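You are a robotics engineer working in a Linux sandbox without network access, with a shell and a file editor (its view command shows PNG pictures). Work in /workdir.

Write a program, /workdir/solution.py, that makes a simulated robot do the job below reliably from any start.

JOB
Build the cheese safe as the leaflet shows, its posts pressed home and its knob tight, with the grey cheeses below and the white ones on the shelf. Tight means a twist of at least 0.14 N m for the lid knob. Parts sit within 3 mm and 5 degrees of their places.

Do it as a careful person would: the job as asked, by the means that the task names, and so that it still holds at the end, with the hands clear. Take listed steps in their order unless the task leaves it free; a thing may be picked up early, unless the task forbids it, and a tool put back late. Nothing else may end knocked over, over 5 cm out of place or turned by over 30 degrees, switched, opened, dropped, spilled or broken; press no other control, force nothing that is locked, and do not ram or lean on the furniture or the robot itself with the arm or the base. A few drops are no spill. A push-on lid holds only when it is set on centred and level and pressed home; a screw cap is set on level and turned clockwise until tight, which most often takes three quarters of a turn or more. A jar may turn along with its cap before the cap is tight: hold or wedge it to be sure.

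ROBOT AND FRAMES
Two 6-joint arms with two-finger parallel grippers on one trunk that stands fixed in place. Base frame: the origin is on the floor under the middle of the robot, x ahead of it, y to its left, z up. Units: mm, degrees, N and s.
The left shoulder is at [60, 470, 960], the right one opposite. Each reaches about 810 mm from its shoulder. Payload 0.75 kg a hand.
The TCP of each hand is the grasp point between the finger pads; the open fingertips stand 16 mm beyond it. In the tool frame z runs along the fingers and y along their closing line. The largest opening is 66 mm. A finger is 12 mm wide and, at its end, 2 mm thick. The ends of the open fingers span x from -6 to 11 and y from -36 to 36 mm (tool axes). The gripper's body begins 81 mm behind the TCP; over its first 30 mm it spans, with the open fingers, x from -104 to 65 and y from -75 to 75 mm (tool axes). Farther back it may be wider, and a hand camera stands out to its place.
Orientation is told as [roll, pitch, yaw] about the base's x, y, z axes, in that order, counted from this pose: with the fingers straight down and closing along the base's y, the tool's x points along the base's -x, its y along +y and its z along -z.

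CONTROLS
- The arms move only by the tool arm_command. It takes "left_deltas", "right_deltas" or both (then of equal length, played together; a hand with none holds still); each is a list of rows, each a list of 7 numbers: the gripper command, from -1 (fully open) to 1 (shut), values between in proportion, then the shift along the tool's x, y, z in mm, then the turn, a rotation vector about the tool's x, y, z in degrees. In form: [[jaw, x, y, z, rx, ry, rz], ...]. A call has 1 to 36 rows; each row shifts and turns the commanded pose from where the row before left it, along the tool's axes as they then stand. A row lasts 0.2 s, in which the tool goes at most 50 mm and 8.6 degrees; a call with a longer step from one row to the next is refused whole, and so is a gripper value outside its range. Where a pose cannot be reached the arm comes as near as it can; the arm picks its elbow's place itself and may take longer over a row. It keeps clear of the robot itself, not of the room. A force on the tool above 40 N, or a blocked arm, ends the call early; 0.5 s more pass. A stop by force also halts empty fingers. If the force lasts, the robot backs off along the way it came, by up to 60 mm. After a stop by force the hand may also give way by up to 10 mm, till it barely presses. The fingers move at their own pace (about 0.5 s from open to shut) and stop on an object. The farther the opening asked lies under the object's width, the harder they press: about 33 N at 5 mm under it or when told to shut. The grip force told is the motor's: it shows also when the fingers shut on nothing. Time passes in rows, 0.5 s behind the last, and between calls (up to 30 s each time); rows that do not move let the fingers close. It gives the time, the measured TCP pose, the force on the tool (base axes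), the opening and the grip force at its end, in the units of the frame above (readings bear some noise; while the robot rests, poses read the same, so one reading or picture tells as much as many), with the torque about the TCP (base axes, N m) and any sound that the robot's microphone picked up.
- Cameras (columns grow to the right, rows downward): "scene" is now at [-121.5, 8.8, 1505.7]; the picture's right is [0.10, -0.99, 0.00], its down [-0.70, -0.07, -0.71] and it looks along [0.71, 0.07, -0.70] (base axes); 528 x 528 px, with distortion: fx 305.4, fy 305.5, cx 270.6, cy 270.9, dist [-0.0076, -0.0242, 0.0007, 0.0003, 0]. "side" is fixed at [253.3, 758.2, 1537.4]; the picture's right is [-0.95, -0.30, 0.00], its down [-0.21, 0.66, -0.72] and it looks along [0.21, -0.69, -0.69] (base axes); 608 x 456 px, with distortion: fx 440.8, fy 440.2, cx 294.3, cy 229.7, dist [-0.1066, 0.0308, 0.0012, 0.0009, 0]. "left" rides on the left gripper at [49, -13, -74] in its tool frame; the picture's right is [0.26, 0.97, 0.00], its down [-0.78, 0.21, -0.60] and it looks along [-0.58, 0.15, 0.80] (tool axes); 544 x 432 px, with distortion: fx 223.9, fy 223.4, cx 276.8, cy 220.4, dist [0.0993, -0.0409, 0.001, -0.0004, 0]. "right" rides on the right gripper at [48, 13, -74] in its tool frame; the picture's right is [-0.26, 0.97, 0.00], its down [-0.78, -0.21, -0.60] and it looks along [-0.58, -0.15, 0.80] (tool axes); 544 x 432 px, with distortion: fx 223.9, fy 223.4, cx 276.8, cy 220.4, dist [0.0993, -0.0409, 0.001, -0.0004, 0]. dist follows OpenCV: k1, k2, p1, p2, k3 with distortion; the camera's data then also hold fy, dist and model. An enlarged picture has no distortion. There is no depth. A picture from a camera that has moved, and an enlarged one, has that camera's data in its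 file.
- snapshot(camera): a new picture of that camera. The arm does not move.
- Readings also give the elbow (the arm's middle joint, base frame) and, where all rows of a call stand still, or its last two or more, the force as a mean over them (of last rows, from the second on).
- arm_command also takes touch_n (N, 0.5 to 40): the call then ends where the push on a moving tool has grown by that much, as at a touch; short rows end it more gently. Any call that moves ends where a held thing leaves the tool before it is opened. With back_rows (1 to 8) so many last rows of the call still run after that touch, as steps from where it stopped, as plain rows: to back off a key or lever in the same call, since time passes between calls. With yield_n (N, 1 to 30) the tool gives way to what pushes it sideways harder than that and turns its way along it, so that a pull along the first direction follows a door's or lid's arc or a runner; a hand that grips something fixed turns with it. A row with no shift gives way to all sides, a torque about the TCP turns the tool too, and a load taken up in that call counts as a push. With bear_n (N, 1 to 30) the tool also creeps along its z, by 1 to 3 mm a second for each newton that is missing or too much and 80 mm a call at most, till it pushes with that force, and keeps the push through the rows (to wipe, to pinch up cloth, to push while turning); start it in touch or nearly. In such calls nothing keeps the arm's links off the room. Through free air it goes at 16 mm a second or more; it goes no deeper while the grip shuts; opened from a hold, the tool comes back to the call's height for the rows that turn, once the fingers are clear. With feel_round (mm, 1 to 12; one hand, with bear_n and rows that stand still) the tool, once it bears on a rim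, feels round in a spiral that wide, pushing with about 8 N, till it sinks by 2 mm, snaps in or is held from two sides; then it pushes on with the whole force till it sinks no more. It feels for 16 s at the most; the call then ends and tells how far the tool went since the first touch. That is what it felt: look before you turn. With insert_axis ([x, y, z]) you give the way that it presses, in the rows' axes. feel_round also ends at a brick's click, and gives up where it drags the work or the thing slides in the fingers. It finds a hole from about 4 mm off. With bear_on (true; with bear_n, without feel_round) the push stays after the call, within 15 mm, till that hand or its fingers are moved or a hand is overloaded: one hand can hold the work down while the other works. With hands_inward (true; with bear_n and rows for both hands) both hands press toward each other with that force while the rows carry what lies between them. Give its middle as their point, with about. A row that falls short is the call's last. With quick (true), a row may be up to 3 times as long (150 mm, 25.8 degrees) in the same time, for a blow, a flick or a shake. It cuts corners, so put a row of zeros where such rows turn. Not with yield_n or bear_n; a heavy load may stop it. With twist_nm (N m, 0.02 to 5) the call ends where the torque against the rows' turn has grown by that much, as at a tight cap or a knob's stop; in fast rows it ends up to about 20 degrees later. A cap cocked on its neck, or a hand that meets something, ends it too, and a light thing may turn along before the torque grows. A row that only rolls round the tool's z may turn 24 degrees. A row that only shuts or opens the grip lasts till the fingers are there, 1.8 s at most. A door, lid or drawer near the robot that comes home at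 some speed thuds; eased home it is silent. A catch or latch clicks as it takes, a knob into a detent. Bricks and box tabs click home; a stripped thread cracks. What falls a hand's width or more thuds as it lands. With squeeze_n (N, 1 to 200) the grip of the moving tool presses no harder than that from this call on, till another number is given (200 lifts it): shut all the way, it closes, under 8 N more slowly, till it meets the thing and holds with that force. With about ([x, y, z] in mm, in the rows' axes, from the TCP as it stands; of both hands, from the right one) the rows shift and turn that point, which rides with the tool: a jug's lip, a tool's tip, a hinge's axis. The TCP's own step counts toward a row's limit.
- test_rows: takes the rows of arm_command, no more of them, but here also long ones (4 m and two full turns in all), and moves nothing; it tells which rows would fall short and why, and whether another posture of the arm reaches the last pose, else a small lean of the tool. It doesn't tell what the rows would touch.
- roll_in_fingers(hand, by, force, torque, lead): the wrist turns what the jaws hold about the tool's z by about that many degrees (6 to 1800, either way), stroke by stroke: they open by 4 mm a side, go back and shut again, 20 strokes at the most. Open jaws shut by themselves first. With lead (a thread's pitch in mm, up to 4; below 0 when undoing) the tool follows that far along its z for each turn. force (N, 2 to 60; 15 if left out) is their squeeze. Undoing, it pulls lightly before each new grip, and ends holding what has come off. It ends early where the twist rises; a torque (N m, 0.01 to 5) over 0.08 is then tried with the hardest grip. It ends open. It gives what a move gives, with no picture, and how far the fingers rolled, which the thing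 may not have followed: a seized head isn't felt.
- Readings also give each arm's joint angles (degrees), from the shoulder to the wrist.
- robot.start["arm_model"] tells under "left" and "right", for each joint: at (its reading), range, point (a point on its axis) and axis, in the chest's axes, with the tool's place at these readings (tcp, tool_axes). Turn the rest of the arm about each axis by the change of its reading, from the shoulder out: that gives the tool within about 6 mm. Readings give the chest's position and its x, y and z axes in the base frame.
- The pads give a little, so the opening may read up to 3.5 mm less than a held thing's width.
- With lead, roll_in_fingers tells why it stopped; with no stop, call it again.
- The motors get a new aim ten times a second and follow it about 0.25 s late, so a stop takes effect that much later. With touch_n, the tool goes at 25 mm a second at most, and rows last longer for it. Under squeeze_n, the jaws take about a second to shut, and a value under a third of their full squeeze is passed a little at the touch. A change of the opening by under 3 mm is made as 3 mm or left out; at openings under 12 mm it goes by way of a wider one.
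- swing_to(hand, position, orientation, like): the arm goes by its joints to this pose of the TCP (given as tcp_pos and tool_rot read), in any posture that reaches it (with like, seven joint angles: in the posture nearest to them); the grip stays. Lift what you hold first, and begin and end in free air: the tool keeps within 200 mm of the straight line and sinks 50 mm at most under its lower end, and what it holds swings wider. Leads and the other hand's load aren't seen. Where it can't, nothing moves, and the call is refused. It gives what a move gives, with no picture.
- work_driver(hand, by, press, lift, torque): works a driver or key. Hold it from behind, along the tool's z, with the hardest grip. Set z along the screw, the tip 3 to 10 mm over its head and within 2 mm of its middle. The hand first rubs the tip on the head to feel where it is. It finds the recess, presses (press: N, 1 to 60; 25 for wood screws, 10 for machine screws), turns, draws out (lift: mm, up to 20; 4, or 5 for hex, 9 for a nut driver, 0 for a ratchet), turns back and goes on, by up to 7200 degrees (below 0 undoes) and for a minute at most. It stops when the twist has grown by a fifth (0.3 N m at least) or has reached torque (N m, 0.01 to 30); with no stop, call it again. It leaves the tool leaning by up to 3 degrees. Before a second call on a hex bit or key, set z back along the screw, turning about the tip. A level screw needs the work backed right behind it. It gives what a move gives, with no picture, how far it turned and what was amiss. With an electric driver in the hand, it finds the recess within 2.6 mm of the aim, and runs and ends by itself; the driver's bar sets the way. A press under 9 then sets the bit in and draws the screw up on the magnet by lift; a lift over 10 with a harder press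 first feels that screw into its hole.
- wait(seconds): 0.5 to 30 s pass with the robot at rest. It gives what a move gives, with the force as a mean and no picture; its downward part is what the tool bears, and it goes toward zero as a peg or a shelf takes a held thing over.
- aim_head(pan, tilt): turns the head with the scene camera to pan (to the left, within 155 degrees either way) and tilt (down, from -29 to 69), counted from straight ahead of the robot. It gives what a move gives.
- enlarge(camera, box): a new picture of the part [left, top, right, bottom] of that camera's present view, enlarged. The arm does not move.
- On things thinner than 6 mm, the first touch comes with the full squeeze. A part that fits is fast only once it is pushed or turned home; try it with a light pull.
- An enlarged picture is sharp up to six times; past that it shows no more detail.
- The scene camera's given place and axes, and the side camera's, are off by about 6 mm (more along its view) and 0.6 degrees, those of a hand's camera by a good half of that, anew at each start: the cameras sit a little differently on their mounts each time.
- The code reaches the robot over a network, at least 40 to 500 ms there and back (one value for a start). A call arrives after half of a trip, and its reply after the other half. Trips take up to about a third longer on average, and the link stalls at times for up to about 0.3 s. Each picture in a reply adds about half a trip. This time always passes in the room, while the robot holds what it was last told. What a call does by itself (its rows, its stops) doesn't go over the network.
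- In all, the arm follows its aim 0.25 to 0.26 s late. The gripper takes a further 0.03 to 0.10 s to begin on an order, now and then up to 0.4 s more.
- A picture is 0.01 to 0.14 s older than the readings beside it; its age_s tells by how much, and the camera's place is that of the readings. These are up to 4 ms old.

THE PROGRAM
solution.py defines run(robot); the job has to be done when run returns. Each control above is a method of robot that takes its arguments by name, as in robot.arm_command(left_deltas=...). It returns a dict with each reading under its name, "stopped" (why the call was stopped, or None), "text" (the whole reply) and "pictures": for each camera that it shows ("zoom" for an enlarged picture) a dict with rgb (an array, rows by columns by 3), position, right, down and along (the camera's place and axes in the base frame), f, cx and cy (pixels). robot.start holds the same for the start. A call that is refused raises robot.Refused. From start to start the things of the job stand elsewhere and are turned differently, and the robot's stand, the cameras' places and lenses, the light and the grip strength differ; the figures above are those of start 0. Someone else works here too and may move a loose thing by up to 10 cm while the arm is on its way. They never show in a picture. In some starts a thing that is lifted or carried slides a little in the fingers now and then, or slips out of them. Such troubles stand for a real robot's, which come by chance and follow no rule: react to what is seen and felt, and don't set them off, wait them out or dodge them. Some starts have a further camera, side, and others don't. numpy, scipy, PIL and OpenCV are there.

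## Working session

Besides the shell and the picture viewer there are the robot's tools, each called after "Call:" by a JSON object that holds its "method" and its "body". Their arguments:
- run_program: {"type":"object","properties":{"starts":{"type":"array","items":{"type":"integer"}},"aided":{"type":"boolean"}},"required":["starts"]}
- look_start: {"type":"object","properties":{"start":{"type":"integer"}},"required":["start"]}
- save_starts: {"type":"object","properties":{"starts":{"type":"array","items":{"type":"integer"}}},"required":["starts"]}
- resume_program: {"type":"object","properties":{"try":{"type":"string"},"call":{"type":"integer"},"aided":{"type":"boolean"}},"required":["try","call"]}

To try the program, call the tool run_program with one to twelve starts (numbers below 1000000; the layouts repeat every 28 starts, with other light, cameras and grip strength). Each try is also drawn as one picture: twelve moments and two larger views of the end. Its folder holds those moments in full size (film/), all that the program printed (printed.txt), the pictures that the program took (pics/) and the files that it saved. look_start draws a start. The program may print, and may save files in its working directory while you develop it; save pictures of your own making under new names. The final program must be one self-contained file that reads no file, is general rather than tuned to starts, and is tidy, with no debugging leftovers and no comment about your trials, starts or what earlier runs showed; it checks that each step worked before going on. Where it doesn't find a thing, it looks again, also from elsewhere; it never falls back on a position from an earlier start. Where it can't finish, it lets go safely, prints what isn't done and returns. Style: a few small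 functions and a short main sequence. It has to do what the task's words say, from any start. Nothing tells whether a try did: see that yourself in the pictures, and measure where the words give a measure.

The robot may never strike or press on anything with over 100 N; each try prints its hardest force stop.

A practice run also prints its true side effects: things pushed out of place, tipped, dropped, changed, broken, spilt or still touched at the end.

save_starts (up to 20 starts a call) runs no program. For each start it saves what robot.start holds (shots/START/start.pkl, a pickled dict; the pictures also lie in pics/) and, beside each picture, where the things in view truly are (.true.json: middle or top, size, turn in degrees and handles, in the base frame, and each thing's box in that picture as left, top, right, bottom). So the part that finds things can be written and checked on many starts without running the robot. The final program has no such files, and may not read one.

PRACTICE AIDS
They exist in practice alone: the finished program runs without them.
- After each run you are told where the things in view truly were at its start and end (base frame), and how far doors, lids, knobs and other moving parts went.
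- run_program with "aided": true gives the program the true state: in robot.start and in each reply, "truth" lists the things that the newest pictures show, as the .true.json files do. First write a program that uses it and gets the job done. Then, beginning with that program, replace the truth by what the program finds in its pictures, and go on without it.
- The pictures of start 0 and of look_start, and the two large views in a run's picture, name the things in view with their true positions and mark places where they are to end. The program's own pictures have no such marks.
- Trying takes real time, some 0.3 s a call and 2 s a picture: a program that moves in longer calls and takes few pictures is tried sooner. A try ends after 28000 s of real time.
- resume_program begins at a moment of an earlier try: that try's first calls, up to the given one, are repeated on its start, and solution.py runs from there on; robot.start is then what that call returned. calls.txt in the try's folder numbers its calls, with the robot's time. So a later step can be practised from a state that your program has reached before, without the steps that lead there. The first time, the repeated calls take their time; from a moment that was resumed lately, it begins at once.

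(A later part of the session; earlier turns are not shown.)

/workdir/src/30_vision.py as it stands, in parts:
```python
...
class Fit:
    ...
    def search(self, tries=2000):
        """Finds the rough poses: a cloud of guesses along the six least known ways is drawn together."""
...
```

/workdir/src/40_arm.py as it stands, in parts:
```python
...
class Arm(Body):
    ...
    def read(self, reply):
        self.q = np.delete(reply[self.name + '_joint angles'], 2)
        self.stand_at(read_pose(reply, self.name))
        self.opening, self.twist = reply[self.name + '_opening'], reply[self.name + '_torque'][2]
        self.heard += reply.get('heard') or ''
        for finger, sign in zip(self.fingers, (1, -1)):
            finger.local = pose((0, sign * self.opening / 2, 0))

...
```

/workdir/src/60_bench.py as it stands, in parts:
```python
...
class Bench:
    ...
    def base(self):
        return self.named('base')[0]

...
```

Call:
{"method": "run_program", "body": {"starts": [168,171,174,177,180,183,186,188,190,194]}}

```text
start 168: the program ran to its end; ended at 1954 s after 1457 calls; force stops 0; side effects: none; picture: runs/034_start168/film.png
truly, at the start (base frame, mm): cheese safe base middle [560.0, 80.0, 805.0], turned -90.0 degrees; end panel middle [596.0, 300.0, 848.0], turned -90.0 degrees; long panel middle [665.0, 330.0, 848.0], turned -90.0 degrees; end panel middle [596.0, -140.0, 848.0], turned -90.0 degrees; long panel middle [665.0, -170.0, 848.0], turned -90.0 degrees; slatted shelf middle [475.0, 445.0, 805.0], turned 0.0 degrees; grey goat cheese middle [538.0, 254.0, 800.0], turned -178.0 degrees; grey goat cheese middle [422.0, 335.0, 800.0], turned -90.0 degrees; white goat cheese middle [414.0, 222.0, 800.0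], turned 175.0 degrees; white goat cheese middle [510.0, 335.0, 800.0], turned -90.0 degrees; cheese safe lid middle [454.0, -175.0, 797.0], turned -95.0 degrees; corner post middle [405.0, 170.0, 857.0], turned 180.0 degrees; corner post middle [405.0, 110.0, 857.0], turned 180.0 degrees; corner post middle [405.0, 50.0, 857.0], turned 180.0 degrees; corner post middle [405.0, -10.0, 857.0], turned 180.0 degrees; lid knob middle [597.0, -270.0, 802.0], turned 153.0 degrees
truly, at the end (base frame, mm): cheese safe base middle [515.0, 79.0, 805.0], turned -86.0 degrees; end panel middle [510.0, 169.0, 890.0], turned 4.0 degrees; long panel middle [580.0, 83.0, 890.0], turned -86.0 degrees; end panel middle [521.0, -12.0, 890.0], turned -176.0 degrees; long panel middle [450.0, 76.0, 890.0], turned -86.0 degrees; slatted shelf middle [514.0, 79.0, 915.0], turned -86.0 degrees; grey goat cheese middle [513.0, 123.0, 842.0], turned -172.0 degrees; grey goat cheese middle [518.0, 35.0, 842.0], turned -86.0 degrees; white goat cheese middle [516.0, 34.0, 915.0], turned -161.0 degrees; white goat cheese middle [511.0, 124.0, 915.0], turned 157.0 degrees; cheese safe lid middle [517.0, 78.0, 961.0], turned -87.0 degrees; corner post middle [574.0, 178.0, 883.0], turned -87.0 degrees; corner post middle [444.0, 170.0, 883.0], turned -177.0 degrees; corner post middle [456.0, -20.0, 883.0], turned -176.0 degrees; corner post middle [586.0, -12.0, 883.0], turned 93.0 degrees; lid knob middle [517.0, 78.0, 983.0], turned 150.0 degrees

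start 171: the program ran to its end; ended at 2076 s after 1559 calls; force stops 0; side effects: none; picture: runs/034_start171/film.png
truly, at the start (base frame, mm): cheese safe base middle [560.0, 30.0, 805.0], turned -90.0 degrees; end panel middle [596.0, 250.0, 848.0], turned -90.0 degrees; long panel middle [665.0, 280.0, 848.0], turned -90.0 degrees; end panel middle [596.0, -190.0, 848.0], turned -90.0 degrees; long panel middle [665.0, -220.0, 848.0], turned -90.0 degrees; slatted shelf middle [475.0, 395.0, 805.0], turned 0.0 degrees; grey goat cheese middle [510.0, 200.0, 800.0], turned -90.0 degrees; grey goat cheese middle [422.0, 302.0, 800.0], turned -94.0 degrees; white goat cheese middle [418.0, 236.0, 800.0], turned -176.0 degrees; white goat cheese middle [510.0, 285.0, 800.0], turned -90.0 degrees; cheese safe lid middle [461.0, -328.0, 797.0], turned -87.0 degrees; corner post middle [405.0, 120.0, 857.0], turned 180.0 degrees; corner post middle [405.0, 60.0, 857.0], turned 180.0 degrees; corner post middle [405.0, 0.0, 857.0], turned 180.0 degrees; corner post middle [405.0, -60.0, 857.0], turned 180.0 degrees; lid knob middle [605.0, -345.0, 802.0], turned 180.0 degrees
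truly, at the end (base frame, mm): cheese safe base middle [518.0, 42.0, 805.0], turned -77.0 degrees; end panel middle [498.0, 130.0, 890.0], turned 13.0 degrees; long panel middle [582.0, 57.0, 890.0], turned -77.0 degrees; end panel middle [539.0, -46.0, 890.0], turned -167.0 degrees; long panel middle [455.0, 27.0, 890.0], turned -77.0 degrees; slatted shelf middle [518.0, 42.0, 915.0], turned 103.0 degrees; grey goat cheese middle [508.0, 86.0, 842.0], turned 12.0 degrees; grey goat cheese middle [530.0, -2.0, 842.0], turned -71.0 degrees; white goat cheese middle [528.0, -1.0, 915.0], turned 88.0 degrees; white goat cheese middle [507.0, 87.0, 915.0], turned -129.0 degrees; cheese safe lid middle [521.0, 41.0, 961.0], turned -77.0 degrees; corner post middle [560.0, 149.0, 883.0], turned -77.0 degrees; corner post middle [433.0, 119.0, 883.0], turned -167.0 degrees; corner post middle [477.0, -65.0, 883.0], turned 104.0 degrees; corner post middle [603.0, -36.0, 883.0], turned 103.0 degrees; lid knob middle [521.0, 41.0, 983.0], turned -109.0 degrees

start 174: the program ran to its end; ended at 3180 s after 1770 calls; force stops 0; side effects: none; picture: runs/034_start174/film.png
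truly, at the start (base frame, mm): cheese safe base middle [560.0, -20.0, 805.0], turned -90.0 degrees; end panel middle [596.0, 200.0, 848.0], turned -90.0 degrees; long panel middle [665.0, 230.0, 848.0], turned -90.0 degrees; end panel middle [596.0, -240.0, 848.0], turned -90.0 degrees; long panel middle [665.0, -270.0, 848.0], turned -90.0 degrees; slatted shelf middle [475.0, 345.0, 805.0], turned 0.0 degrees; grey goat cheese middle [510.0, 150.0, 800.0], turned -90.0 degrees; grey goat cheese middle [443.0, 237.0, 800.0], turned -90.0 degrees; white goat cheese middle [412.0, 133.0, 800.0], turned 126.0 degrees; white goat cheese middle [510.0, 235.0, 800.0], turned -90.0 degrees; cheese safe lid middle [459.0, -396.0, 797.0], turned -100.0 degrees; corner post middle [405.0, 70.0, 857.0], turned 180.0 degrees; corner post middle [405.0, 10.0, 857.0], turned 180.0 degrees; corner post middle [405.0, -50.0, 857.0], turned 180.0 degrees; corner post middle [405.0, -110.0, 857.0], turned 180.0 degrees; lid knob middle [595.0, -448.0, 802.0], turned 90.0 degrees
truly, at the end (base frame, mm): cheese safe base middle [521.0, -26.0, 805.0], turned -104.0 degrees; end panel middle [544.0, 61.0, 890.0], turned -14.0 degrees; long panel middle [458.0, -10.0, 890.0], turned -104.0 degrees; end panel middle [499.0, -114.0, 890.0], turned 166.0 degrees; long panel middle [585.0, -43.0, 890.0], turned -104.0 degrees; slatted shelf middle [521.0, -25.0, 915.0], turned 76.0 degrees; grey goat cheese middle [532.0, 17.0, 842.0], turned 37.0 degrees; grey goat cheese middle [511.0, -69.0, 842.0], turned -146.0 degrees; white goat cheese middle [511.0, -69.0, 915.0], turned 130.0 degrees; white goat cheese middle [532.0, 19.0, 915.0], turned -103.0 degrees; cheese safe lid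 middle [521.0, -27.0, 961.0], turned -106.0 degrees; corner post middle [608.0, 50.0, 883.0], turned -104.0 degrees; corner post middle [482.0, 82.0, 883.0], turned -104.0 degrees; corner post middle [435.0, -102.0, 883.0], turned 76.0 degrees; corner post middle [561.0, -134.0, 883.0], turned 76.0 degrees; lid knob middle [521.0, -27.0, 983.0], turned -161.0 degrees

start 177: the program ran to its end; ended at 2244 s after 1524 calls; force stops 0; side effects: none; picture: runs/034_start177/film.png
truly, at the start (base frame, mm): cheese safe base middle [560.0, 30.0, 805.0], turned -90.0 degrees; end panel middle [596.0, 250.0, 848.0], turned -90.0 degrees; long panel middle [665.0, 280.0, 848.0], turned -90.0 degrees; end panel middle [596.0, -190.0, 848.0], turned -90.0 degrees; long panel middle [665.0, -220.0, 848.0], turned -90.0 degrees; slatted shelf middle [475.0, 395.0, 805.0], turned 0.0 degrees; grey goat cheese middle [510.0, 200.0, 800.0], turned -90.0 degrees; grey goat cheese middle [369.0, 293.0, 800.0], turned -176.0 degrees; white goat cheese middle [390.0, 206.0, 800.0], turned -175.0 degrees; white goat cheese middle [510.0, 285.0, 800.0], turned -90.0 degrees; cheese safe lid middle [424.0, -276.0, 797.0], turned 94.0 degrees; corner post middle [405.0, 120.0, 857.0], turned 180.0 degrees; corner post middle [405.0, 60.0, 857.0], turned 180.0 degrees; corner post middle [405.0, 0.0, 857.0], turned 180.0 degrees; corner post middle [405.0, -60.0, 857.0], turned 180.0 degrees; lid knob middle [586.0, -284.0, 802.0], turned -65.0 degrees
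truly, at the end (base frame, mm): cheese safe base middle [525.0, 53.0, 805.0], turned -71.0 degrees; end panel middle [496.0, 139.0, 890.0], turned 19.0 degrees; long panel middle [587.0, 74.0, 890.0], turned -71.0 degrees; end panel middle [555.0, -33.0, 890.0], turned -161.0 degrees; long panel middle [464.0, 32.0, 890.0], turned -71.0 degrees; slatted shelf middle [524.0, 52.0, 915.0], turned -71.0 degrees; grey goat cheese middle [512.0, 95.0, 842.0], turned 24.0 degrees; grey goat cheese middle [540.0, 10.0, 842.0], turned -178.0 degrees; white goat cheese middle [539.0, 10.0, 915.0], turned -136.0 degrees; white goat cheese middle [510.0, 96.0, 915.0], turned -94.0 degrees; cheese safe lid middle [526.0, 51.0, 961.0], turned 109.0 degrees; corner post middle [556.0, 164.0, 883.0], turned -71.0 degrees; corner post middle [433.0, 122.0, 883.0], turned -71.0 degrees; corner post middle [495.0, -58.0, 883.0], turned 107.0 degrees; corner post middle [618.0, -16.0, 883.0], turned 108.0 degrees; lid knob middle [526.0, 51.0, 983.0], turned -53.0 degrees

start 180: the program ran to its end; ended at 2453 s after 1768 calls; force stops 0; side effects: none; picture: runs/034_start180/film.png
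truly, at the start (base frame, mm): cheese safe base middle [560.0, 80.0, 805.0], turned -90.0 degrees; end panel middle [596.0, 300.0, 848.0], turned -90.0 degrees; long panel middle [665.0, 330.0, 848.0], turned -90.0 degrees; end panel middle [596.0, -140.0, 848.0], turned -90.0 degrees; long panel middle [665.0, -170.0, 848.0], turned -90.0 degrees; slatted shelf middle [475.0, 445.0, 805.0], turned 0.0 degrees; grey goat cheese middle [509.0, 236.0, 800.0], turned -172.0 degrees; grey goat cheese middle [422.0, 335.0, 800.0], turned -90.0 degrees; white goat cheese middle [390.0, 253.0, 800.0], turned -150.0 degrees; white goat cheese middle [510.0, 335.0, 800.0], turned -90.0 degrees; cheese safe lid middle [465.0, -317.0, 797.0], turned -84.0 degrees; corner post middle [405.0, 170.0, 857.0], turned 180.0 degrees; corner post middle [405.0, 110.0, 857.0], turned 180.0 degrees; corner post middle [405.0, 50.0, 857.0], turned 180.0 degrees; corner post middle [405.0, -10.0, 857.0], turned 180.0 degrees; lid knob middle [603.0, -339.0, 802.0], turned 133.0 degrees
truly, at the end (base frame, mm): cheese safe base middle [515.0, 72.0, 805.0], turned -82.0 degrees; end panel middle [502.0, 162.0, 890.0], turned 8.0 degrees; long panel middle [580.0, 81.0, 890.0], turned -82.0 degrees; end panel middle [529.0, -17.0, 890.0], turned -172.0 degrees; long panel middle [451.0, 63.0, 890.0], turned -82.0 degrees; slatted shelf middle [515.0, 72.0, 915.0], turned -82.0 degrees; grey goat cheese middle [509.0, 117.0, 842.0], turned -76.0 degrees; grey goat cheese middle [522.0, 28.0, 842.0], turned -81.0 degrees; white goat cheese middle [510.0, 116.0, 915.0], turned -113.0 degrees; white goat cheese middle [521.0, 27.0, 915.0], turned -102.0 degrees; cheese safe lid middle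 [516.0, 72.0, 961.0], turned -82.0 degrees; corner post middle [566.0, 176.0, 883.0], turned -82.0 degrees; corner post middle [437.0, 157.0, 883.0], turned -172.0 degrees; corner post middle [465.0, -31.0, 883.0], turned -171.0 degrees; corner post middle [593.0, -12.0, 883.0], turned 98.0 degrees; lid knob middle [516.0, 72.0, 983.0], turned 132.0 degrees

start 183: the program ran to its end; ended at 1867 s after 1408 calls; force stops 0; side effects: none; picture: runs/034_start183/film.png
truly, at the start (base frame, mm): cheese safe base middle [560.0, 30.0, 805.0], turned -90.0 degrees; end panel middle [596.0, 250.0, 848.0], turned -90.0 degrees; long panel middle [665.0, 280.0, 848.0], turned -90.0 degrees; end panel middle [596.0, -190.0, 848.0], turned -90.0 degrees; long panel middle [665.0, -220.0, 848.0], turned -90.0 degrees; slatted shelf middle [475.0, 395.0, 805.0], turned 0.0 degrees; grey goat cheese middle [548.0, 216.0, 800.0], turned 174.0 degrees; grey goat cheese middle [369.0, 289.0, 800.0], turned 9.0 degrees; white goat cheese middle [422.0, 200.0, 800.0], turned -90.0 degrees; white goat cheese middle [510.0, 285.0, 800.0], turned -90.0 degrees; cheese safe lid middle [468.0, -265.0, 797.0], turned -90.0 degrees; corner post middle [405.0, 120.0, 857.0], turned -180.0 degrees; corner post middle [405.0, 60.0, 857.0], turned -180.0 degrees; corner post middle [405.0, 0.0, 857.0], turned -180.0 degrees; corner post middle [405.0, -60.0, 857.0], turned -180.0 degrees; lid knob middle [605.0, -283.0, 802.0], turned 118.0 degrees
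truly, at the end (base frame, mm): cheese safe base middle [527.0, 35.0, 805.0], turned -78.0 degrees; end panel middle [508.0, 123.0, 890.0], turned 12.0 degrees; long panel middle [591.0, 48.0, 890.0], turned -78.0 degrees; end panel middle [547.0, -54.0, 890.0], turned -168.0 degrees; long panel middle [464.0, 21.0, 890.0], turned -78.0 degrees; slatted shelf middle [526.0, 33.0, 915.0], turned -78.0 degrees; grey goat cheese middle [518.0, 79.0, 842.0], turned 177.0 degrees; grey goat cheese middle [536.0, -9.0, 842.0], turned 21.0 degrees; white goat cheese middle [516.0, 77.0, 915.0], turned -46.0 degrees; white goat cheese middle [536.0, -11.0, 915.0], turned -86.0 degrees; cheese safe lid middle [528.0, 33.0, 961.0], turned -78.0 degrees; corner post middle [571.0, 141.0, 883.0], turned -78.0 degrees; corner post middle [444.0, 114.0, 883.0], turned -168.0 degrees; corner post middle [484.0, -72.0, 883.0], turned 103.0 degrees; corner post middle [611.0, -45.0, 883.0], turned 102.0 degrees; lid knob middle [528.0, 33.0, 983.0], turned 126.0 degrees

start 186: the program ran to its end; ended at 2824 s after 1765 calls; force stops 0; side effects: none; picture: runs/034_start186/film.png
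truly, at the start (base frame, mm): cheese safe base middle [560.0, 130.0, 805.0], turned -90.0 degrees; end panel middle [596.0, 350.0, 848.0], turned -90.0 degrees; long panel middle [665.0, 380.0, 848.0], turned -90.0 degrees; end panel middle [596.0, -90.0, 848.0], turned -90.0 degrees; long panel middle [665.0, -120.0, 848.0], turned -90.0 degrees; slatted shelf middle [475.0, 495.0, 805.0], turned 0.0 degrees; grey goat cheese middle [510.0, 300.0, 800.0], turned -90.0 degrees; grey goat cheese middle [381.0, 382.0, 800.0], turned 128.0 degrees; white goat cheese middle [422.0, 300.0, 800.0], turned -90.0 degrees; white goat cheese middle [526.0, 376.0, 800.0], turned 90.0 degrees; cheese safe lid middle [465.0, -271.0, 797.0], turned -91.0 degrees; corner post middle [405.0, 220.0, 857.0], turned 180.0 degrees; corner post middle [405.0, 160.0, 857.0], turned 180.0 degrees; corner post middle [405.0, 100.0, 857.0], turned 180.0 degrees; corner post middle [405.0, 40.0, 857.0], turned 180.0 degrees; lid knob middle [503.0, -109.0, 802.0], turned -172.0 degrees
truly, at the end (base frame, mm): cheese safe base middle [519.0, 110.0, 805.0], turned -92.0 degrees; end panel middle [522.0, 200.0, 890.0], turned -2.0 degrees; long panel middle [584.0, 108.0, 890.0], turned -92.0 degrees; end panel middle [516.0, 19.0, 890.0], turned 178.0 degrees; long panel middle [454.0, 111.0, 890.0], turned -92.0 degrees; slatted shelf middle [518.0, 110.0, 915.0], turned 88.0 degrees; grey goat cheese middle [520.0, 155.0, 842.0], turned 59.0 degrees; grey goat cheese middle [518.0, 65.0, 842.0], turned 137.0 degrees; white goat cheese middle [516.0, 68.0, 915.0], turned -49.0 degrees; white goat cheese middle [518.0, 155.0, 915.0], turned 110.0 degrees; cheese safe lid middle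 [519.0, 110.0, 961.0], turned -93.0 degrees; corner post middle [587.0, 202.0, 883.0], turned -91.0 degrees; corner post middle [581.0, 13.0, 883.0], turned -91.0 degrees; corner post middle [457.0, 207.0, 883.0], turned 178.0 degrees; corner post middle [451.0, 17.0, 883.0], turned 178.0 degrees; lid knob middle [519.0, 110.0, 983.0], turned -133.0 degrees

start 188: the program ran to its end; ended at 2553 s after 2275 calls; force stops 0; side effects: none; picture: runs/034_start188/film.png
truly, at the start (base frame, mm): cheese safe base middle [560.0, 30.0, 805.0], turned -90.0 degrees; end panel middle [596.0, 250.0, 848.0], turned -90.0 degrees; long panel middle [665.0, 280.0, 848.0], turned -90.0 degrees; end panel middle [596.0, -190.0, 848.0], turned -90.0 degrees; long panel middle [665.0, -220.0, 848.0], turned -90.0 degrees; slatted shelf middle [475.0, 395.0, 805.0], turned 0.0 degrees; grey goat cheese middle [510.0, 200.0, 800.0], turned -90.0 degrees; grey goat cheese middle [352.0, 299.0, 794.0], turned 97.0 degrees; white goat cheese middle [438.0, 199.0, 800.0], turned -105.0 degrees; white goat cheese middle [502.0, 272.0, 800.0], turned 12.0 degrees; cheese safe lid middle [445.0, -359.0, 797.0], turned -97.0 degrees; corner post middle [405.0, 120.0, 857.0], turned 180.0 degrees; corner post middle [405.0, 60.0, 857.0], turned 180.0 degrees; corner post middle [405.0, 0.0, 857.0], turned 180.0 degrees; corner post middle [405.0, -60.0, 857.0], turned 180.0 degrees; lid knob middle [593.0, -318.0, 802.0], turned -114.0 degrees
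truly, at the end (base frame, mm): cheese safe base middle [513.0, 46.0, 805.0], turned -81.0 degrees; end panel middle [498.0, 135.0, 890.0], turned 9.0 degrees; long panel middle [578.0, 56.0, 890.0], turned -81.0 degrees; end panel middle [527.0, -44.0, 890.0], turned -171.0 degrees; long panel middle [449.0, 35.0, 890.0], turned -81.0 degrees; slatted shelf middle [512.0, 47.0, 915.0], turned -81.0 degrees; grey goat cheese middle [506.0, 90.0, 842.0], turned 12.0 degrees; grey goat cheese middle [519.0, 0.0, 842.0], turned -31.0 degrees; white goat cheese middle [506.0, 92.0, 915.0], turned -97.0 degrees; white goat cheese middle [519.0, 3.0, 915.0], turned 11.0 degrees; cheese safe lid middle [515.0, 45.0, 961.0], turned -81.0 degrees; corner post middle [562.0, 150.0, 883.0], turned -80.0 degrees; corner post middle [433.0, 129.0, 883.0], turned -171.0 degrees; corner post middle [464.0, -58.0, 883.0], turned 99.0 degrees; corner post middle [592.0, -37.0, 883.0], turned 99.0 degrees; lid knob middle [515.0, 45.0, 983.0], turned -55.0 degrees

start 190: the program ran to its end; ended at 2193 s after 1508 calls; force stops 0; side effects: none; picture: runs/034_start190/film.png
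truly, at the start (base frame, mm): cheese safe base middle [560.0, -70.0, 805.0], turned -90.0 degrees; end panel middle [596.0, 150.0, 848.0], turned -90.0 degrees; long panel middle [665.0, 180.0, 848.0], turned -90.0 degrees; end panel middle [596.0, -290.0, 848.0], turned -90.0 degrees; long panel middle [665.0, -320.0, 848.0], turned -90.0 degrees; slatted shelf middle [475.0, 295.0, 805.0], turned 0.0 degrees; grey goat cheese middle [510.0, 100.0, 800.0], turned -90.0 degrees; grey goat cheese middle [373.0, 168.0, 800.0], turned 168.0 degrees; white goat cheese middle [422.0, 100.0, 800.0], turned -90.0 degrees; white goat cheese middle [516.0, 205.0, 800.0], turned -84.0 degrees; cheese safe lid middle [431.0, -407.0, 797.0], turned 85.0 degrees; corner post middle [405.0, 20.0, 857.0], turned 180.0 degrees; corner post middle [405.0, -40.0, 857.0], turned 180.0 degrees; corner post middle [405.0, -100.0, 857.0], turned 180.0 degrees; corner post middle [405.0, -160.0, 857.0], turned 180.0 degrees; lid knob middle [571.0, -417.0, 802.0], turned -69.0 degrees
truly, at the end (base frame, mm): cheese safe base middle [522.0, -64.0, 805.0], turned -100.0 degrees; end panel middle [537.0, 25.0, 890.0], turned -9.0 degrees; long panel middle [457.0, -54.0, 890.0], turned -100.0 degrees; end panel middle [506.0, -153.0, 890.0], turned 170.0 degrees; long panel middle [586.0, -75.0, 890.0], turned -100.0 degrees; slatted shelf middle [521.0, -65.0, 915.0], turned -99.0 degrees; grey goat cheese middle [530.0, -19.0, 842.0], turned 43.0 degrees; grey goat cheese middle [514.0, -109.0, 842.0], turned 109.0 degrees; white goat cheese middle [516.0, -109.0, 915.0], turned -28.0 degrees; white goat cheese middle [529.0, -21.0, 915.0], turned 19.0 degrees; cheese safe lid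 middle [522.0, -64.0, 961.0], turned 79.0 degrees; corner post middle [601.0, 19.0, 883.0], turned -100.0 degrees; corner post middle [473.0, 40.0, 883.0], turned 170.0 degrees; corner post middle [442.0, -147.0, 883.0], turned 81.0 degrees; corner post middle [570.0, -169.0, 883.0], turned 80.0 degrees; lid knob middle [522.0, -64.0, 983.0], turned -45.0 degrees

start 194: the program ran to its end; ended at 2384 s after 1776 calls; force stops 0; side effects: none; picture: runs/034_start194/film.png
truly, at the start (base frame, mm): cheese safe base middle [560.0, 30.0, 805.0], turned -90.0 degrees; end panel middle [596.0, 250.0, 848.0], turned -90.0 degrees; long panel middle [665.0, 280.0, 848.0], turned -90.0 degrees; end panel middle [596.0, -190.0, 848.0], turned -90.0 degrees; long panel middle [665.0, -220.0, 848.0], turned -90.0 degrees; slatted shelf middle [475.0, 395.0, 805.0], turned 0.0 degrees; grey goat cheese middle [510.0, 200.0, 800.0], turned -90.0 degrees; grey goat cheese middle [351.0, 272.0, 794.0], turned 148.0 degrees; white goat cheese middle [372.0, 183.0, 800.0], turned 114.0 degrees; white goat cheese middle [520.0, 294.0, 800.0], turned 38.0 degrees; cheese safe lid middle [468.0, -265.0, 797.0], turned -90.0 degrees; corner post middle [405.0, 120.0, 857.0], turned 180.0 degrees; corner post middle [405.0, 60.0, 857.0], turned 180.0 degrees; corner post middle [405.0, 0.0, 857.0], turned 180.0 degrees; corner post middle [405.0, -60.0, 857.0], turned 180.0 degrees; lid knob middle [588.0, -332.0, 802.0], turned -3.0 degrees
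truly, at the end (base frame, mm): cheese safe base middle [527.0, 40.0, 805.0], turned -78.0 degrees; end panel middle [508.0, 129.0, 890.0], turned 12.0 degrees; long panel middle [591.0, 54.0, 890.0], turned -78.0 degrees; end panel middle [546.0, -48.0, 890.0], turned -168.0 degrees; long panel middle [463.0, 28.0, 890.0], turned -78.0 degrees; slatted shelf middle [525.0, 40.0, 915.0], turned -78.0 degrees; grey goat cheese middle [517.0, 84.0, 842.0], turned 11.0 degrees; grey goat cheese middle [537.0, -4.0, 842.0], turned 161.0 degrees; white goat cheese middle [536.0, -5.0, 915.0], turned 35.0 degrees; white goat cheese middle [516.0, 83.0, 915.0], turned -21.0 degrees; cheese safe lid middle [528.0, 40.0, 961.0], turned -79.0 degrees; corner post middle [570.0, 147.0, 883.0], turned -78.0 degrees; corner post middle [443.0, 120.0, 883.0], turned -168.0 degrees; corner post middle [483.0, -66.0, 883.0], turned 102.0 degrees; corner post middle [610.0, -39.0, 883.0], turned 101.0 degrees; lid knob middle [528.0, 40.0, 983.0], turned -8.0 degrees
```

```bash
cd /workdir && ls runs/034_start168 && cat > dev/fin2.py <<'EOF'
import numpy as np
def rot(a): a=np.radians(a); return np.array([[np.cos(a),-np.sin(a)],[np.sin(a),np.cos(a)]])
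# start: base(x,y,yaw), end x2, long x2, posts x4, shelf, greys, whites, lid
def show(s,yaw,fix,shelf,g,w,lid):
    P=np.array(fix,float); c=P.mean(0); yaw+=90; ps=P[5:]
    loc=(ps-c)@rot(yaw); nom=np.sign(loc)*(65,95); yaw+=np.degrees((nom[:,0]*loc[:,1]-nom[:,1]*loc[:,0]).sum()/(nom**2).sum())
    f=lambda p:(np.array(p)-c)@rot(yaw)
    def ch(p): v=f(p); v[1]-=45*np.sign(v[1]); return v
    t=lambda v:'(%.1f,%.1f)%s'%(*v,' %.1f!'%np.hypot(*v) if np.hypot(*v)>2.2 else '')
    print(s,'shelf',t(f(shelf)),'grey',*[t(ch(p)) for p in g],'white',*[t(ch(p)) for p in w],'lid',t(f(lid)))
if __name__=='__main__':
  show(168,-86,[(515,79),(510,169),(521,-12),(580,83),(450,76),(574,178),(444,170),(456,-20),(586,-12)],(514,79),[(513,123),(518,35)],[(516,34),(511,124)],(517,78))
  show(171,-77,[(518,42),(498,130),(539,-46),(582,57),(455,27),(560,149),(433,119),(477,-65),(603,-36)],(518,42),[(508,86),(530,-2)],[(528,-1),(507,87)],(521,41))
  show(174,-104,[(521,-26),(544,61),(499,-114),(458,-10),(585,-43),(608,50),(482,82),(435,-102),(561,-134)],(521,-25),[(532,17),(511,-69)],[(511,-69),(532,19)],(521,-27))
  show(177,-71,[(525,53),(496,139),(555,-33),(587,74),(464,32),(556,164),(433,122),(495,-58),(618,-16)],(524,52),[(512,95),(540,10)],[(539,10),(510,96)],(526,51))
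  show(180,-82,[(515,72),(502,162),(529,-17),(580,81),(451,63),(566,176),(437,157),(465,-31),(593,-12)],(515,72),[(509,117),(522,28)],[(510,116),(521,27)],(516,72))
  show(183,-78,[(527,35),(508,123),(547,-54),(591,48),(464,21),(571,141),(444,114),(484,-72),(611,-45)],(526,33),[(518,79),(536,-9)],[(516,77),(536,-11)],(528,33))
  show(186,-92,[(519,110),(522,200),(516,19),(584,108),(454,111),(587,202),(581,13),(457,207),(451,17)],(518,110),[(520,155),(518,65)],[(516,68),(518,155)],(519,110))
  show(188,-81,[(513,46),(498,135),(527,-44),(578,56),(449,35),(562,150),(433,129),(464,-58),(592,-37)],(512,47),[(506,90),(519,0)],[(506,92),(519,3)],(515,45))
  show(190,-100,[(522,-64),(537,25),(506,-153),(457,-54),(586,-75),(601,19),(473,40),(442,-147),(570,-169)],(521,-65),[(530,-19),(514,-109)],[(516,-109),(529,-21)],(522,-64))
  show(194,-78,[(527,40),(508,129),(546,-48),(591,54),(463,28),(570,147),(443,120),(483,-66),(610,-39)],(525,40),[(517,84),(537,-4)],[(536,-5),(516,83)],(528,40))
EOF
python3 dev/fin2.py; cat runs/034_start*/printed.txt | head
```

```text
calls.txt
film
film.png
pics
printed.txt
solution.py
168 shelf (-1.1,0.1) grey (0.6,-1.0) (0.1,0.9) white (-1.9,0.0) (-1.3,0.2) lid (1.8,-1.1)
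171 shelf (-0.3,0.2) grey (0.0,0.3) (1.3,-0.4) white (-0.4,1.0) (-0.7,1.5) lid (2.4,-1.5) 2.8!
174 shelf (-0.7,1.1) grey (-0.5,-0.5) (0.4,1.0) white (0.4,1.0) (-0.9,1.4) lid (-0.2,-0.9)
177 shelf (-1.7,-0.5) grey (0.9,-0.9) (-0.2,-0.4) white (-1.1,-0.1) (-0.6,0.7) lid (-0.1,-2.1)
180 shelf (-0.4,-0.3) grey (0.2,0.1) (0.2,0.2) white (1.1,-1.0) (-1.0,-0.7) lid (0.6,-0.4)
183 shelf (-1.7,-1.2) grey (0.1,0.4) (-0.8,0.6) white (-2.3,-1.1) 2.5! (-1.2,-1.3) lid (0.2,-1.6)
186 shelf (-1.0,0.3) grey (-0.5,0.3) (0.5,0.3) white (-1.6,3.3) 3.6! (-2.5,0.3) 2.5! lid (-0.0,0.3)
188 shelf (-0.7,1.3) grey (0.3,-0.2) (-1.3,-1.2) white (0.6,1.7) (-0.9,1.8) lid (2.0,-1.1) 2.2!
190 shelf (-0.4,-0.9) grey (0.9,1.0) (-0.1,-0.4) white (1.9,-0.1) (0.3,-1.1) lid (0.4,0.3)
194 shelf (-1.9,-0.2) grey (-0.5,-0.5) (0.7,-0.7) white (-0.5,-1.5) (-1.6,-1.2) lid (1.1,-0.8)
```

View /workdir/runs/034_start186/film.png

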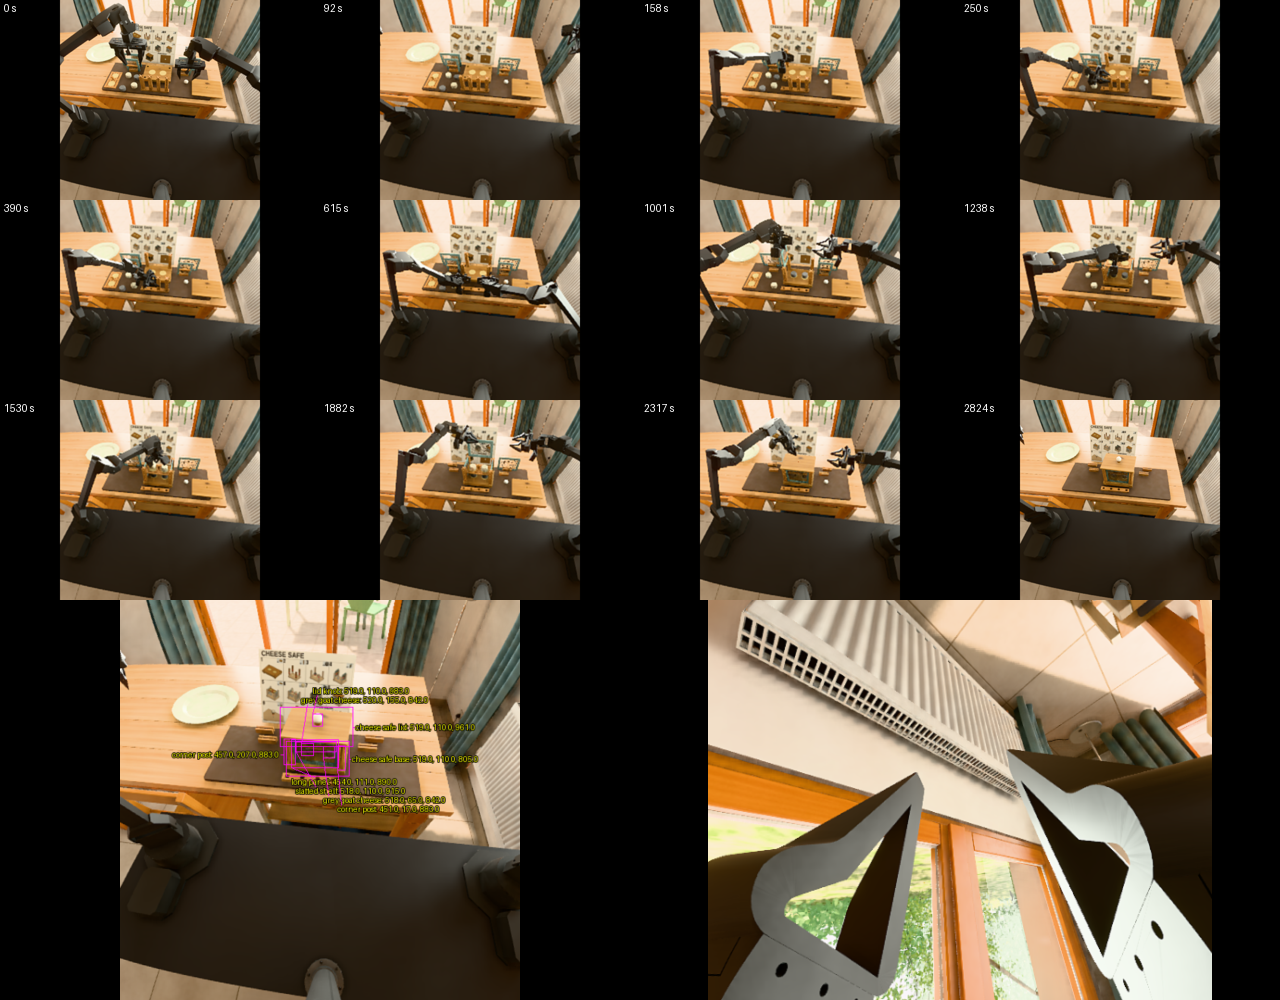

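```bash
cd /workdir && cat > /tmp/b.py <<'EOF'
import re,glob,numpy as np
np.set_printoptions(precision=2,suppress=True,linewidth=200)
def rot(a): a=np.radians(a); return np.array([[np.cos(a),-np.sin(a)],[np.sin(a),np.cos(a)]])
A={}
for f in sorted(glob.glob('runs/032*/log.txt')+glob.glob('runs/028*/log.txt')):
    L=open(f).read().split('\n'); R=[]
    for i,l in enumerate(L):
        m=re.search(r'LEFT (.*?) \[(.*)\]',l)
        if m and 'TRUE in base' in L[i+1]:
            t,b=[np.array(x.split(),float) for x in re.search(r'TRUE in base \[(.*?)\].*believed \[(.*?)\]',L[i+1]).groups()]
            if np.abs(t-b)[:2].max()<6: A.setdefault(m[1],[]).append(np.r_[b-t,np.array(m[2].split(),float)[2],t[0]])
        m=re.search(r' LID \[(.*?)\] (\[.*)',l)
        if m:
            b=np.array(m[1].split(),float); T=eval(m[2])
            if len(T)==2:
                T.sort(key=lambda t:t[0][2]); t=(np.array(T[1][0][:2])-T[0][0][:2])@rot(T[0][1]+90); R.append(np.r_[b[:2]-t,b[2]-122,b[3:5],t])
    if R: R=np.array(R); print(f[5:17],len(R),'bel-true,z,tilt,true: mean',R.mean(0),'last',R[-1][[0,1,5,6]])
for k,v in A.items(): v=np.array(v); print(k,len(v),v.mean(0),v.std(0))
EOF
python3 /tmp/b.py; ls runs/034_start186/pics | wc -l; ls runs/034_start186/pics | sed -n '1,6p'; awk '{print $2}' runs/034_start186/calls.txt | sed -n '900p;1000p;1100p;1200p'
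```

```text
032_start141 12 bel-true,z,tilt,true: mean [ 0.89 -0.5   1.81  0.34  2.41 -1.3   1.29] last [-1.6  -1.37 -1.03  0.96]
032_start145 14 bel-true,z,tilt,true: mean [ 3.8   0.12  0.09 -0.09  0.62 -1.23  1.73] last [-0.27 -0.09 -0.77  1.19]
032_start146 12 bel-true,z,tilt,true: mean [-1.46 -1.29 -0.94  0.04  0.51  0.97 -0.1 ] last [ 0.56 -0.78  0.    0.  ]
032_start147 17 bel-true,z,tilt,true: mean [ 5.81  0.27 -0.52  0.03  0.51  0.54  0.31] last [ 5.98  0.27 -1.23  1.87]
032_start151 13 bel-true,z,tilt,true: mean [ 3.93  0.42 -0.47 -0.17  0.92 -1.25  1.79] last [-0.17 -0.21 -0.75  1.2 ]
032_start152 14 bel-true,z,tilt,true: mean [ 0.88  0.03 -0.78 -0.02  0.64 -0.15 -0.63] last [ 1.84 -0.23 -0.99  0.12]
032_start158 14 bel-true,z,tilt,true: mean [ 1.3  -0.25  0.22  0.28  1.82  0.72 -0.12] last [ 2.28 -0.89 -1.03  0.96]
032_start159 12 bel-true,z,tilt,true: mean [-0.12 -0.65 -0.23  0.14 -0.12 -0.68  0.48] last [-0.54 -0.47  0.03 -1.  ]
032_start162 13 bel-true,z,tilt,true: mean [ 1.13 -0.39 -0.61  0.03  0.48  0.47 -0.64] last [ 0.79 -0.32  0.12 -0.99]
post 80 [ 0.08 -0.02 -0.29 -0.29  0.  ] [ 0.54  0.46  0.2   0.2  64.92]
grey cheese 41 [-0.1  -0.27 -0.07 -0.07  0.44] [0.41 0.41 0.05 0.03 1.16]
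end panel 38 [ 0.08 -0.08 -0.08 -0.07  0.27] [0.57 0.47 0.37 0.37 0.58]
shelf 22 [ 0.57 -0.14 -0.19 -0.79 -0.07] [0.5  0.55 0.17 0.17 0.86]
white cheese 42 [ 0.37 -0.2  -0.42  0.    0.1 ] [0.47 0.67 0.13 0.05 1.43]
long panel 34 [ 0.08  0.05 -0.26 -0.27  0.08] [ 0.49  0.59  0.18  0.17 64.98]
lid 22 [ 1.45 -0.3   4.05 -0.03 -1.73] [1.09 0.6  0.83 0.82 4.73]
knob 17 [ 0.77 -0.36 -1.94 -0.5  -0.38] [0.78 0.49 0.54 0.47 1.6 ]
1194
000_left.json
000_left.png
000_right.json
000_right.png
000_scene.json
000_scene.png
1543.7
1646.6
1774.5
1943.7
```

```bash
cd /workdir && cat src/30_vision.py
```

```text
# ---------------------------------------------------------------- fitting shapes to pictures

BINS = 12


def picture_pose(picture):
    left, _, right = np.linalg.svd(np.c_[picture['right'], picture['down'], picture['along']])
    return pose(picture['position'], left @ right)


class Camera(Body):
    def __init__(self, name, picture, local, parent):
        super().__init__(name, None, local, parent)
        self.f, self.axis = picture['f'], np.array([picture['cx'], picture['cy']])
        self.size = np.array(picture['rgb'].shape[1::-1])

    def project(self, points):
        """The points' pixels, and the points in the camera's frame."""
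        p = carry(inverse(self.pose), points)
        return self.axis + self.f * p[:, :2] / np.maximum(p[:, 2:], 1e-3), p

    def shoot(self, robot, points, most):
        """A picture without distortion, enlarged up to most times on the points."""
        pixels = np.clip(self.project(points)[0], 0, self.size) if points is not None else np.outer((0, 1), self.size)
        half = self.size / 2 * np.clip((1.1 * np.ptp(pixels, axis=0) / self.size).max(), 1 / most, 1)
        middle = np.clip((pixels.min(0) + pixels.max(0)) / 2, half, self.size - half)
        return robot.enlarge(camera=self.name, box=np.r_[middle - half, middle + half].tolist())['pictures']['zoom']


class View(Camera):
    """A picture without distortion, and the edges in it."""

    def __init__(self, picture, camera):
        super().__init__(camera.name, picture, np.eye(4), camera)
        self.rgb = picture['rgb']
        smooth = cv2.GaussianBlur(self.rgb.astype(np.float32), (0, 0), 1.1)
        self.gx, self.gy = (cv2.Sobel(smooth, -1, *d, scale=1 / 8) for d in ((1, 0), (0, 1)))
        self.faint = max(1.2, 2.5 * np.percentile(np.linalg.norm(self.gx, axis=2), 45))
        self.distances, self.maps = None, {}

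    def may_show(self, body):
        pixels, p = self.project(carry(body.pose, body.shape.bounds))
        return p[:, 2].max() > 0 and (pixels.max(0) > 0).all() and (pixels.min(0) < self.size).all()

    def flow(self, points):
        """How each point's pixel moves with the point."""
        p = self.project(points)[1]
        lens = np.zeros((len(p), 2, 3))
        lens[:, 0, 0] = lens[:, 1, 1] = 1
        lens[:, :, 2] = -p[:, :2] / p[:, 2:]
        return self.f / p[:, 2, None, None] * lens @ self.pose[:3, :3].T

    def edge_distances(self):
        """For each edge direction, how many quarter pixels each pixel lies from such an edge."""
        xx, xy, yy = ((a * b).sum(2) for a, b in ((self.gx, self.gx), (self.gx, self.gy), (self.gy, self.gy)))
        angle, power = np.arctan2(2 * xy, xx - yy) / 2, np.sqrt(xx + yy)
        gx, gy = (np.int16(40 * power * way(angle)) for way in (np.cos, np.sin))
        edge = cv2.Canny(gx, gy, 40 * self.faint, 70 * self.faint, L2gradient=True) > 0
        bare = (np.uint8(~edge | (np.abs(wrap(angle * BINS / np.pi - k, BINS)) >= 1)) for k in range(BINS))
        return [cv2.convertScaleAbs(cv2.distanceTransform(mask, cv2.DIST_L2, 3), alpha=4) for mask in bare]

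    def nearness(self, reach, normals, at):
        """How much nearer than usual these pixels lie to edges with these normals."""
        if reach not in self.maps:
            self.distances = self.distances or self.edge_distances()
            curve, size = np.float32(100 * np.exp(-(np.arange(256) / 4 / reach) ** 2 / 2)), (8 * reach + 9,) * 2
            self.maps[reach] = np.pad([np.int8(np.rint(curve[d] - .8 * cv2.blur(curve[d], size))) for d in self.distances],
                                      ((0, 0), (1, 1), (1, 1)))
        bins = np.round(np.arctan2(normals[:, 1:], normals[:, :1]) * BINS / np.pi).astype(int) % BINS
        return self.maps[reach][(bins, *self.cells(at))] / np.float32(100)

    def cells(self, at):
        """The rows and columns of these pixels in a map with a margin of one."""
        return tuple(np.clip(at[:, k] + 1.5, 0, self.size[k] + 1).astype(np.int32) for k in (1, 0))

    def tints(self, colour, taken):
        """How well each pixel that is not taken lies within these ranges of L, a and b, and its lightness."""
        lab = cv2.cvtColor(cv2.blur(self.rgb / np.float32(255), (3, 3)), cv2.COLOR_RGB2Lab)
        miss = sum(((lab[..., k] - np.clip(lab[..., k], *colour[k])) / width) ** 2 for k, width in enumerate((8, 2.5, 4)))
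        return np.pad(cv2.blur(np.exp(-miss / 2), (3, 3)) * ~taken, 1), np.pad(lab[..., 0], 1)

    def crossings(self, pixels, normals, reach):
        """The offsets and strengths of the edges that lie along each pixel's normal."""
        along = np.c_[-normals[:, 1], normals[:, 0]]
        offsets = np.arange(-reach - 1, reach + 2)
        across = aside = 0
        for side in (-2, 0, 2):
            at = np.float32((pixels + side * along)[:, None] + offsets[:, None] * normals[:, None])
            gx, gy = (cv2.remap(g, at, None, cv2.INTER_LINEAR) for g in (self.gx, self.gy))
            across = across + (gx * normals[:, 0, None, None] + gy * normals[:, 1, None, None]) / 3
            aside = aside + np.abs(gx * along[:, 0, None, None] + gy * along[:, 1, None, None]) / 3
        across, aside = np.linalg.norm(across, axis=2), np.linalg.norm(aside, axis=2)
        a, b, c = across[:, :-2], across[:, 1:-1], across[:, 2:]
        clear = (b - 2 * aside[:, 1:-1]) / self.faint
        strength = np.where((b > a) & (b >= c), np.clip(clear, 0, 5) / 5, 0)
        return offsets[1:-1] + np.clip((a - c) / np.minimum(2 * (a + c - 2 * b), -1e-6), -1, 1), strength


def hidden(eye, points, bodies):
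    out = np.zeros(len(points), bool)
    for body in bodies:
        back = inverse(body.pose)
        own_eye, own = carry(back, eye), carry(back, points)
        for block in body.shape.blocks:
            out |= block.hides(own_eye, own)
    return out


class Marks:
    """The points on a body's lines that a view should show."""

    def __init__(self, view, body, bodies, gap=7, most=220):
        self.view, self.body = view, body
        own, ways = body.shape.lines(carry(inverse(body.pose), view.at))
        pixels, p = view.project(carry(body.pose, own))
        keep = np.nonzero((p[:, 2] > 15) & ((pixels > 6) & (pixels < view.size - 7)).all(1))[0]
        keep = keep[np.sort(np.unique(pixels[keep] // gap @ [1, 1000], return_index=True)[1])]
        keep = keep[np.linspace(0, len(keep) - 1, min(len(keep), 3 * most)).astype(int)]
        keep = keep[~hidden(view.at, carry(body.pose, own[keep]), [b for b in bodies if b is not body and view.may_show(b)])]
        keep = keep[np.linspace(0, len(keep) - 1, min(len(keep), most)).astype(int)]
        self.own, self.ways = own[keep], ways[keep]

    def linear(self, free):
        """Pixels, edge normals, and the pixels' rates with the free bodies' shifts and turns."""
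        points = carry(self.body.pose, self.own)
        flow = self.view.flow(points)
        way = unit(np.einsum('nij,nj->ni', flow, self.ways @ self.body.pose[:3, :3].T))
        rates = np.zeros((len(points), 2, 6 * len(free)))
        for k, body in enumerate(free):
            sign = (body in self.body.line()) - (body in self.view.line())
            if sign:
                axes = body.pose[:3, :3]
                turns = np.cross(axes.T, (points - body.at)[:, None]).transpose(0, 2, 1)
                rates[:, :, 6 * k:6 * k + 6] = sign * np.concatenate([flow @ axes, flow @ np.radians(turns)], 2)
        return self.view.project(points)[0], np.c_[-way[:, 1], way[:, 0]], rates


class Belief:
    """The joint uncertainty of all poses: what a picture tells of some bodies corrects the others too."""

    def __init__(self):
        self.bodies, self.cover = [], np.zeros((0, 0))

    def rows(self, body):
        if body not in self.bodies:
            self.bodies.append(body)
            self.cover = np.pad(self.cover, (0, 6))
        return 6 * self.bodies.index(body) + np.arange(6)

    def doubt(self, body, spread, keep=1., frame=None):
        """Keeps that share of the body's error, and adds a new one, along and about the axes of the frame."""
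        rows, T = self.rows(body), np.eye(4) if frame is None else inverse(body.pose) @ frame
        root = np.kron(np.eye(2), T[:3, :3])
        root[:3, 3:] = np.radians(np.cross(T[:3, 3], T[:3, :3].T).T)
        self.cover[rows] *= keep
        self.cover[:, rows] *= keep
        self.cover[np.ix_(rows, rows)] += (root * np.square(spread)) @ root.T

    def rates(self, bodies):
        out = np.zeros((6 * len(bodies), len(self.cover)))
        for k, body in enumerate(bodies):
            out[6 * k:6 * k + 6, self.rows(body)] = body.rates()
        return out

    def learn(self, fit):
        fit.undo()
        gain = np.linalg.solve(fit.prior, self.rates(fit.free) @ self.cover).T
        for body, step in zip(self.bodies, (gain @ fit.shift).reshape(-1, 6)):
            body.nudge(step)
        self.cover = self.cover - gain @ (fit.prior - fit.cover) @ gain.T
        self.cover = (self.cover + self.cover.T) / 2


class Fit:
    """Moves bodies, as far as the belief allows, till the seen ones' lines lie on the views' edges."""

    def __init__(self, views, seen, bodies, belief):
        self.views, self.seen, self.bodies = views, seen, bodies
        self.mark()
        moving = {body for m in self.marks for body in set(m.body.line()) ^ set(m.view.line())}
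        self.free = [body for body in belief.bodies if body in moving]
        self.start = [body.local for body in self.free]
        rates = belief.rates(self.free)
        self.prior = rates @ belief.cover @ rates.T + 1e-5 * np.eye(len(rates))
        self.cover, self.shift, self.met = self.prior, np.zeros(len(self.prior)), {}
        self.random = np.random.default_rng(0)

    def mark(self):
        marks = [Marks(view, body, self.bodies) for view in self.views for body in self.seen if view.may_show(body)]
        self.marks = [m for m in marks if len(m.own) > 3]

    def move_to(self, shift):
        self.shift = shift
        for body, start, step in zip(self.free, self.start, shift.reshape(-1, 6)):
            body.local = start @ pose(step[:3], step[3:])

    def search(self, tries=2000):
        """Finds the rough poses: a cloud of guesses along the six least known ways is drawn together."""
        if not self.marks:
            return self
        linear = [[part[::1 + len(m.own) // 70] for part in m.linear(self.free)] for m in self.marks]
        root = np.linalg.cholesky(self.prior)
        flow = np.concatenate([rates for *_, rates in linear]) @ root
        power, ways = np.linalg.eigh(np.einsum('nij,nik->jk', flow, flow) / len(flow))
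        power, ways = power[-6:], root @ ways[:, -6:]
        cloud = self.random.normal(size=(tries, 6)) * self.random.uniform(.5, 1.5, (tries, 1))
        cloud[0] = 0
        for k, reach in enumerate([r for r in (12, 8, 5) if r < np.sqrt(power.sum()) / 2] + [3, 3, 2, 2]):
            score = -(cloud ** 2).sum(1) / 6
            for m, (pixels, normals, rates) in zip(self.marks, linear):
                at = np.float32(rates @ ways) @ np.float32(cloud.T) + np.float32(pixels[:, :, None])
                score += m.view.nearness(reach, normals, at).sum(0)
            best = cloud[np.argsort(-score)[:tries // 60]]
            jitter = self.random.uniform(.3, 1.5, (tries, 1)) / np.sqrt(power / (.6 * reach) ** 2 + 2 + k)
            cloud = best[self.random.integers(len(best), size=tries)] + jitter * self.random.normal(size=cloud.shape)
            cloud[:len(best)] = best
        self.move_to(ways @ best[0])
        self.mark()
        return self

    def polish(self, reaches=(5, 3, 2, 1.3)):
        """Settles the poses on the edges, and notes how well each body's lines are met."""
        weight = np.linalg.inv(self.prior)
        for reach in reaches if self.marks else ():
            found, span = [], int(2.5 * reach) + 2
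            for m in self.marks:
                pixels, normals, rates = m.linear(self.free)
                found.append((np.einsum('ni,nij->nj', normals, rates), *m.view.crossings(pixels, normals, span)))
            rates, offsets, strength = (np.vstack(part) for part in zip(*found))
            step = np.zeros(len(weight))
            for _ in range(6):
                miss = offsets - (rates @ step)[:, None]
                likely = strength * np.exp(-(miss / reach) ** 2 / 2)
                share = likely / (.08 + likely.sum(1, keepdims=True))
                firm = rates.T @ (rates * share.sum(1)[:, None]) / 4 + weight
                step += np.linalg.solve(firm, rates.T @ (share * miss).sum(1) / 4 - weight @ (self.shift + step))
            self.cover = np.linalg.inv(firm)
            self.move_to(self.shift + step)
            hits = np.split(likely.max(1) > .12, np.cumsum([len(m.own) for m in self.marks])[:-1])
            self.met = dict(zip(self.marks, hits))
        return self

    def count(self, body=None, view=None):
        """How many marks of a body or a view there are, and what share of them lies on an edge."""
        hits = [h for m, h in self.met.items() if body in (None, m.body) and view in (None, m.view)]
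        total = sum(map(len, hits))
        return total, sum(h.sum() for h in hits) / max(total, 1)

    def shows(self, body, least):
        """Whether that share of the body's lines is met, and some of those along each of its axes."""
        count, share = self.count(body)
        if count < 8 or share < least:
            return False
        hits, axes = np.hstack([(h, np.abs(m.ways).argmax(1)) for m, h in self.met.items() if m.body is body])
        return all(hits[axes == k].mean() > .15 for k in range(3) if (axes == k).sum() > max(20, count / 8))

    def undo(self):
        for body, start in zip(self.free, self.start):
            body.local = start
```

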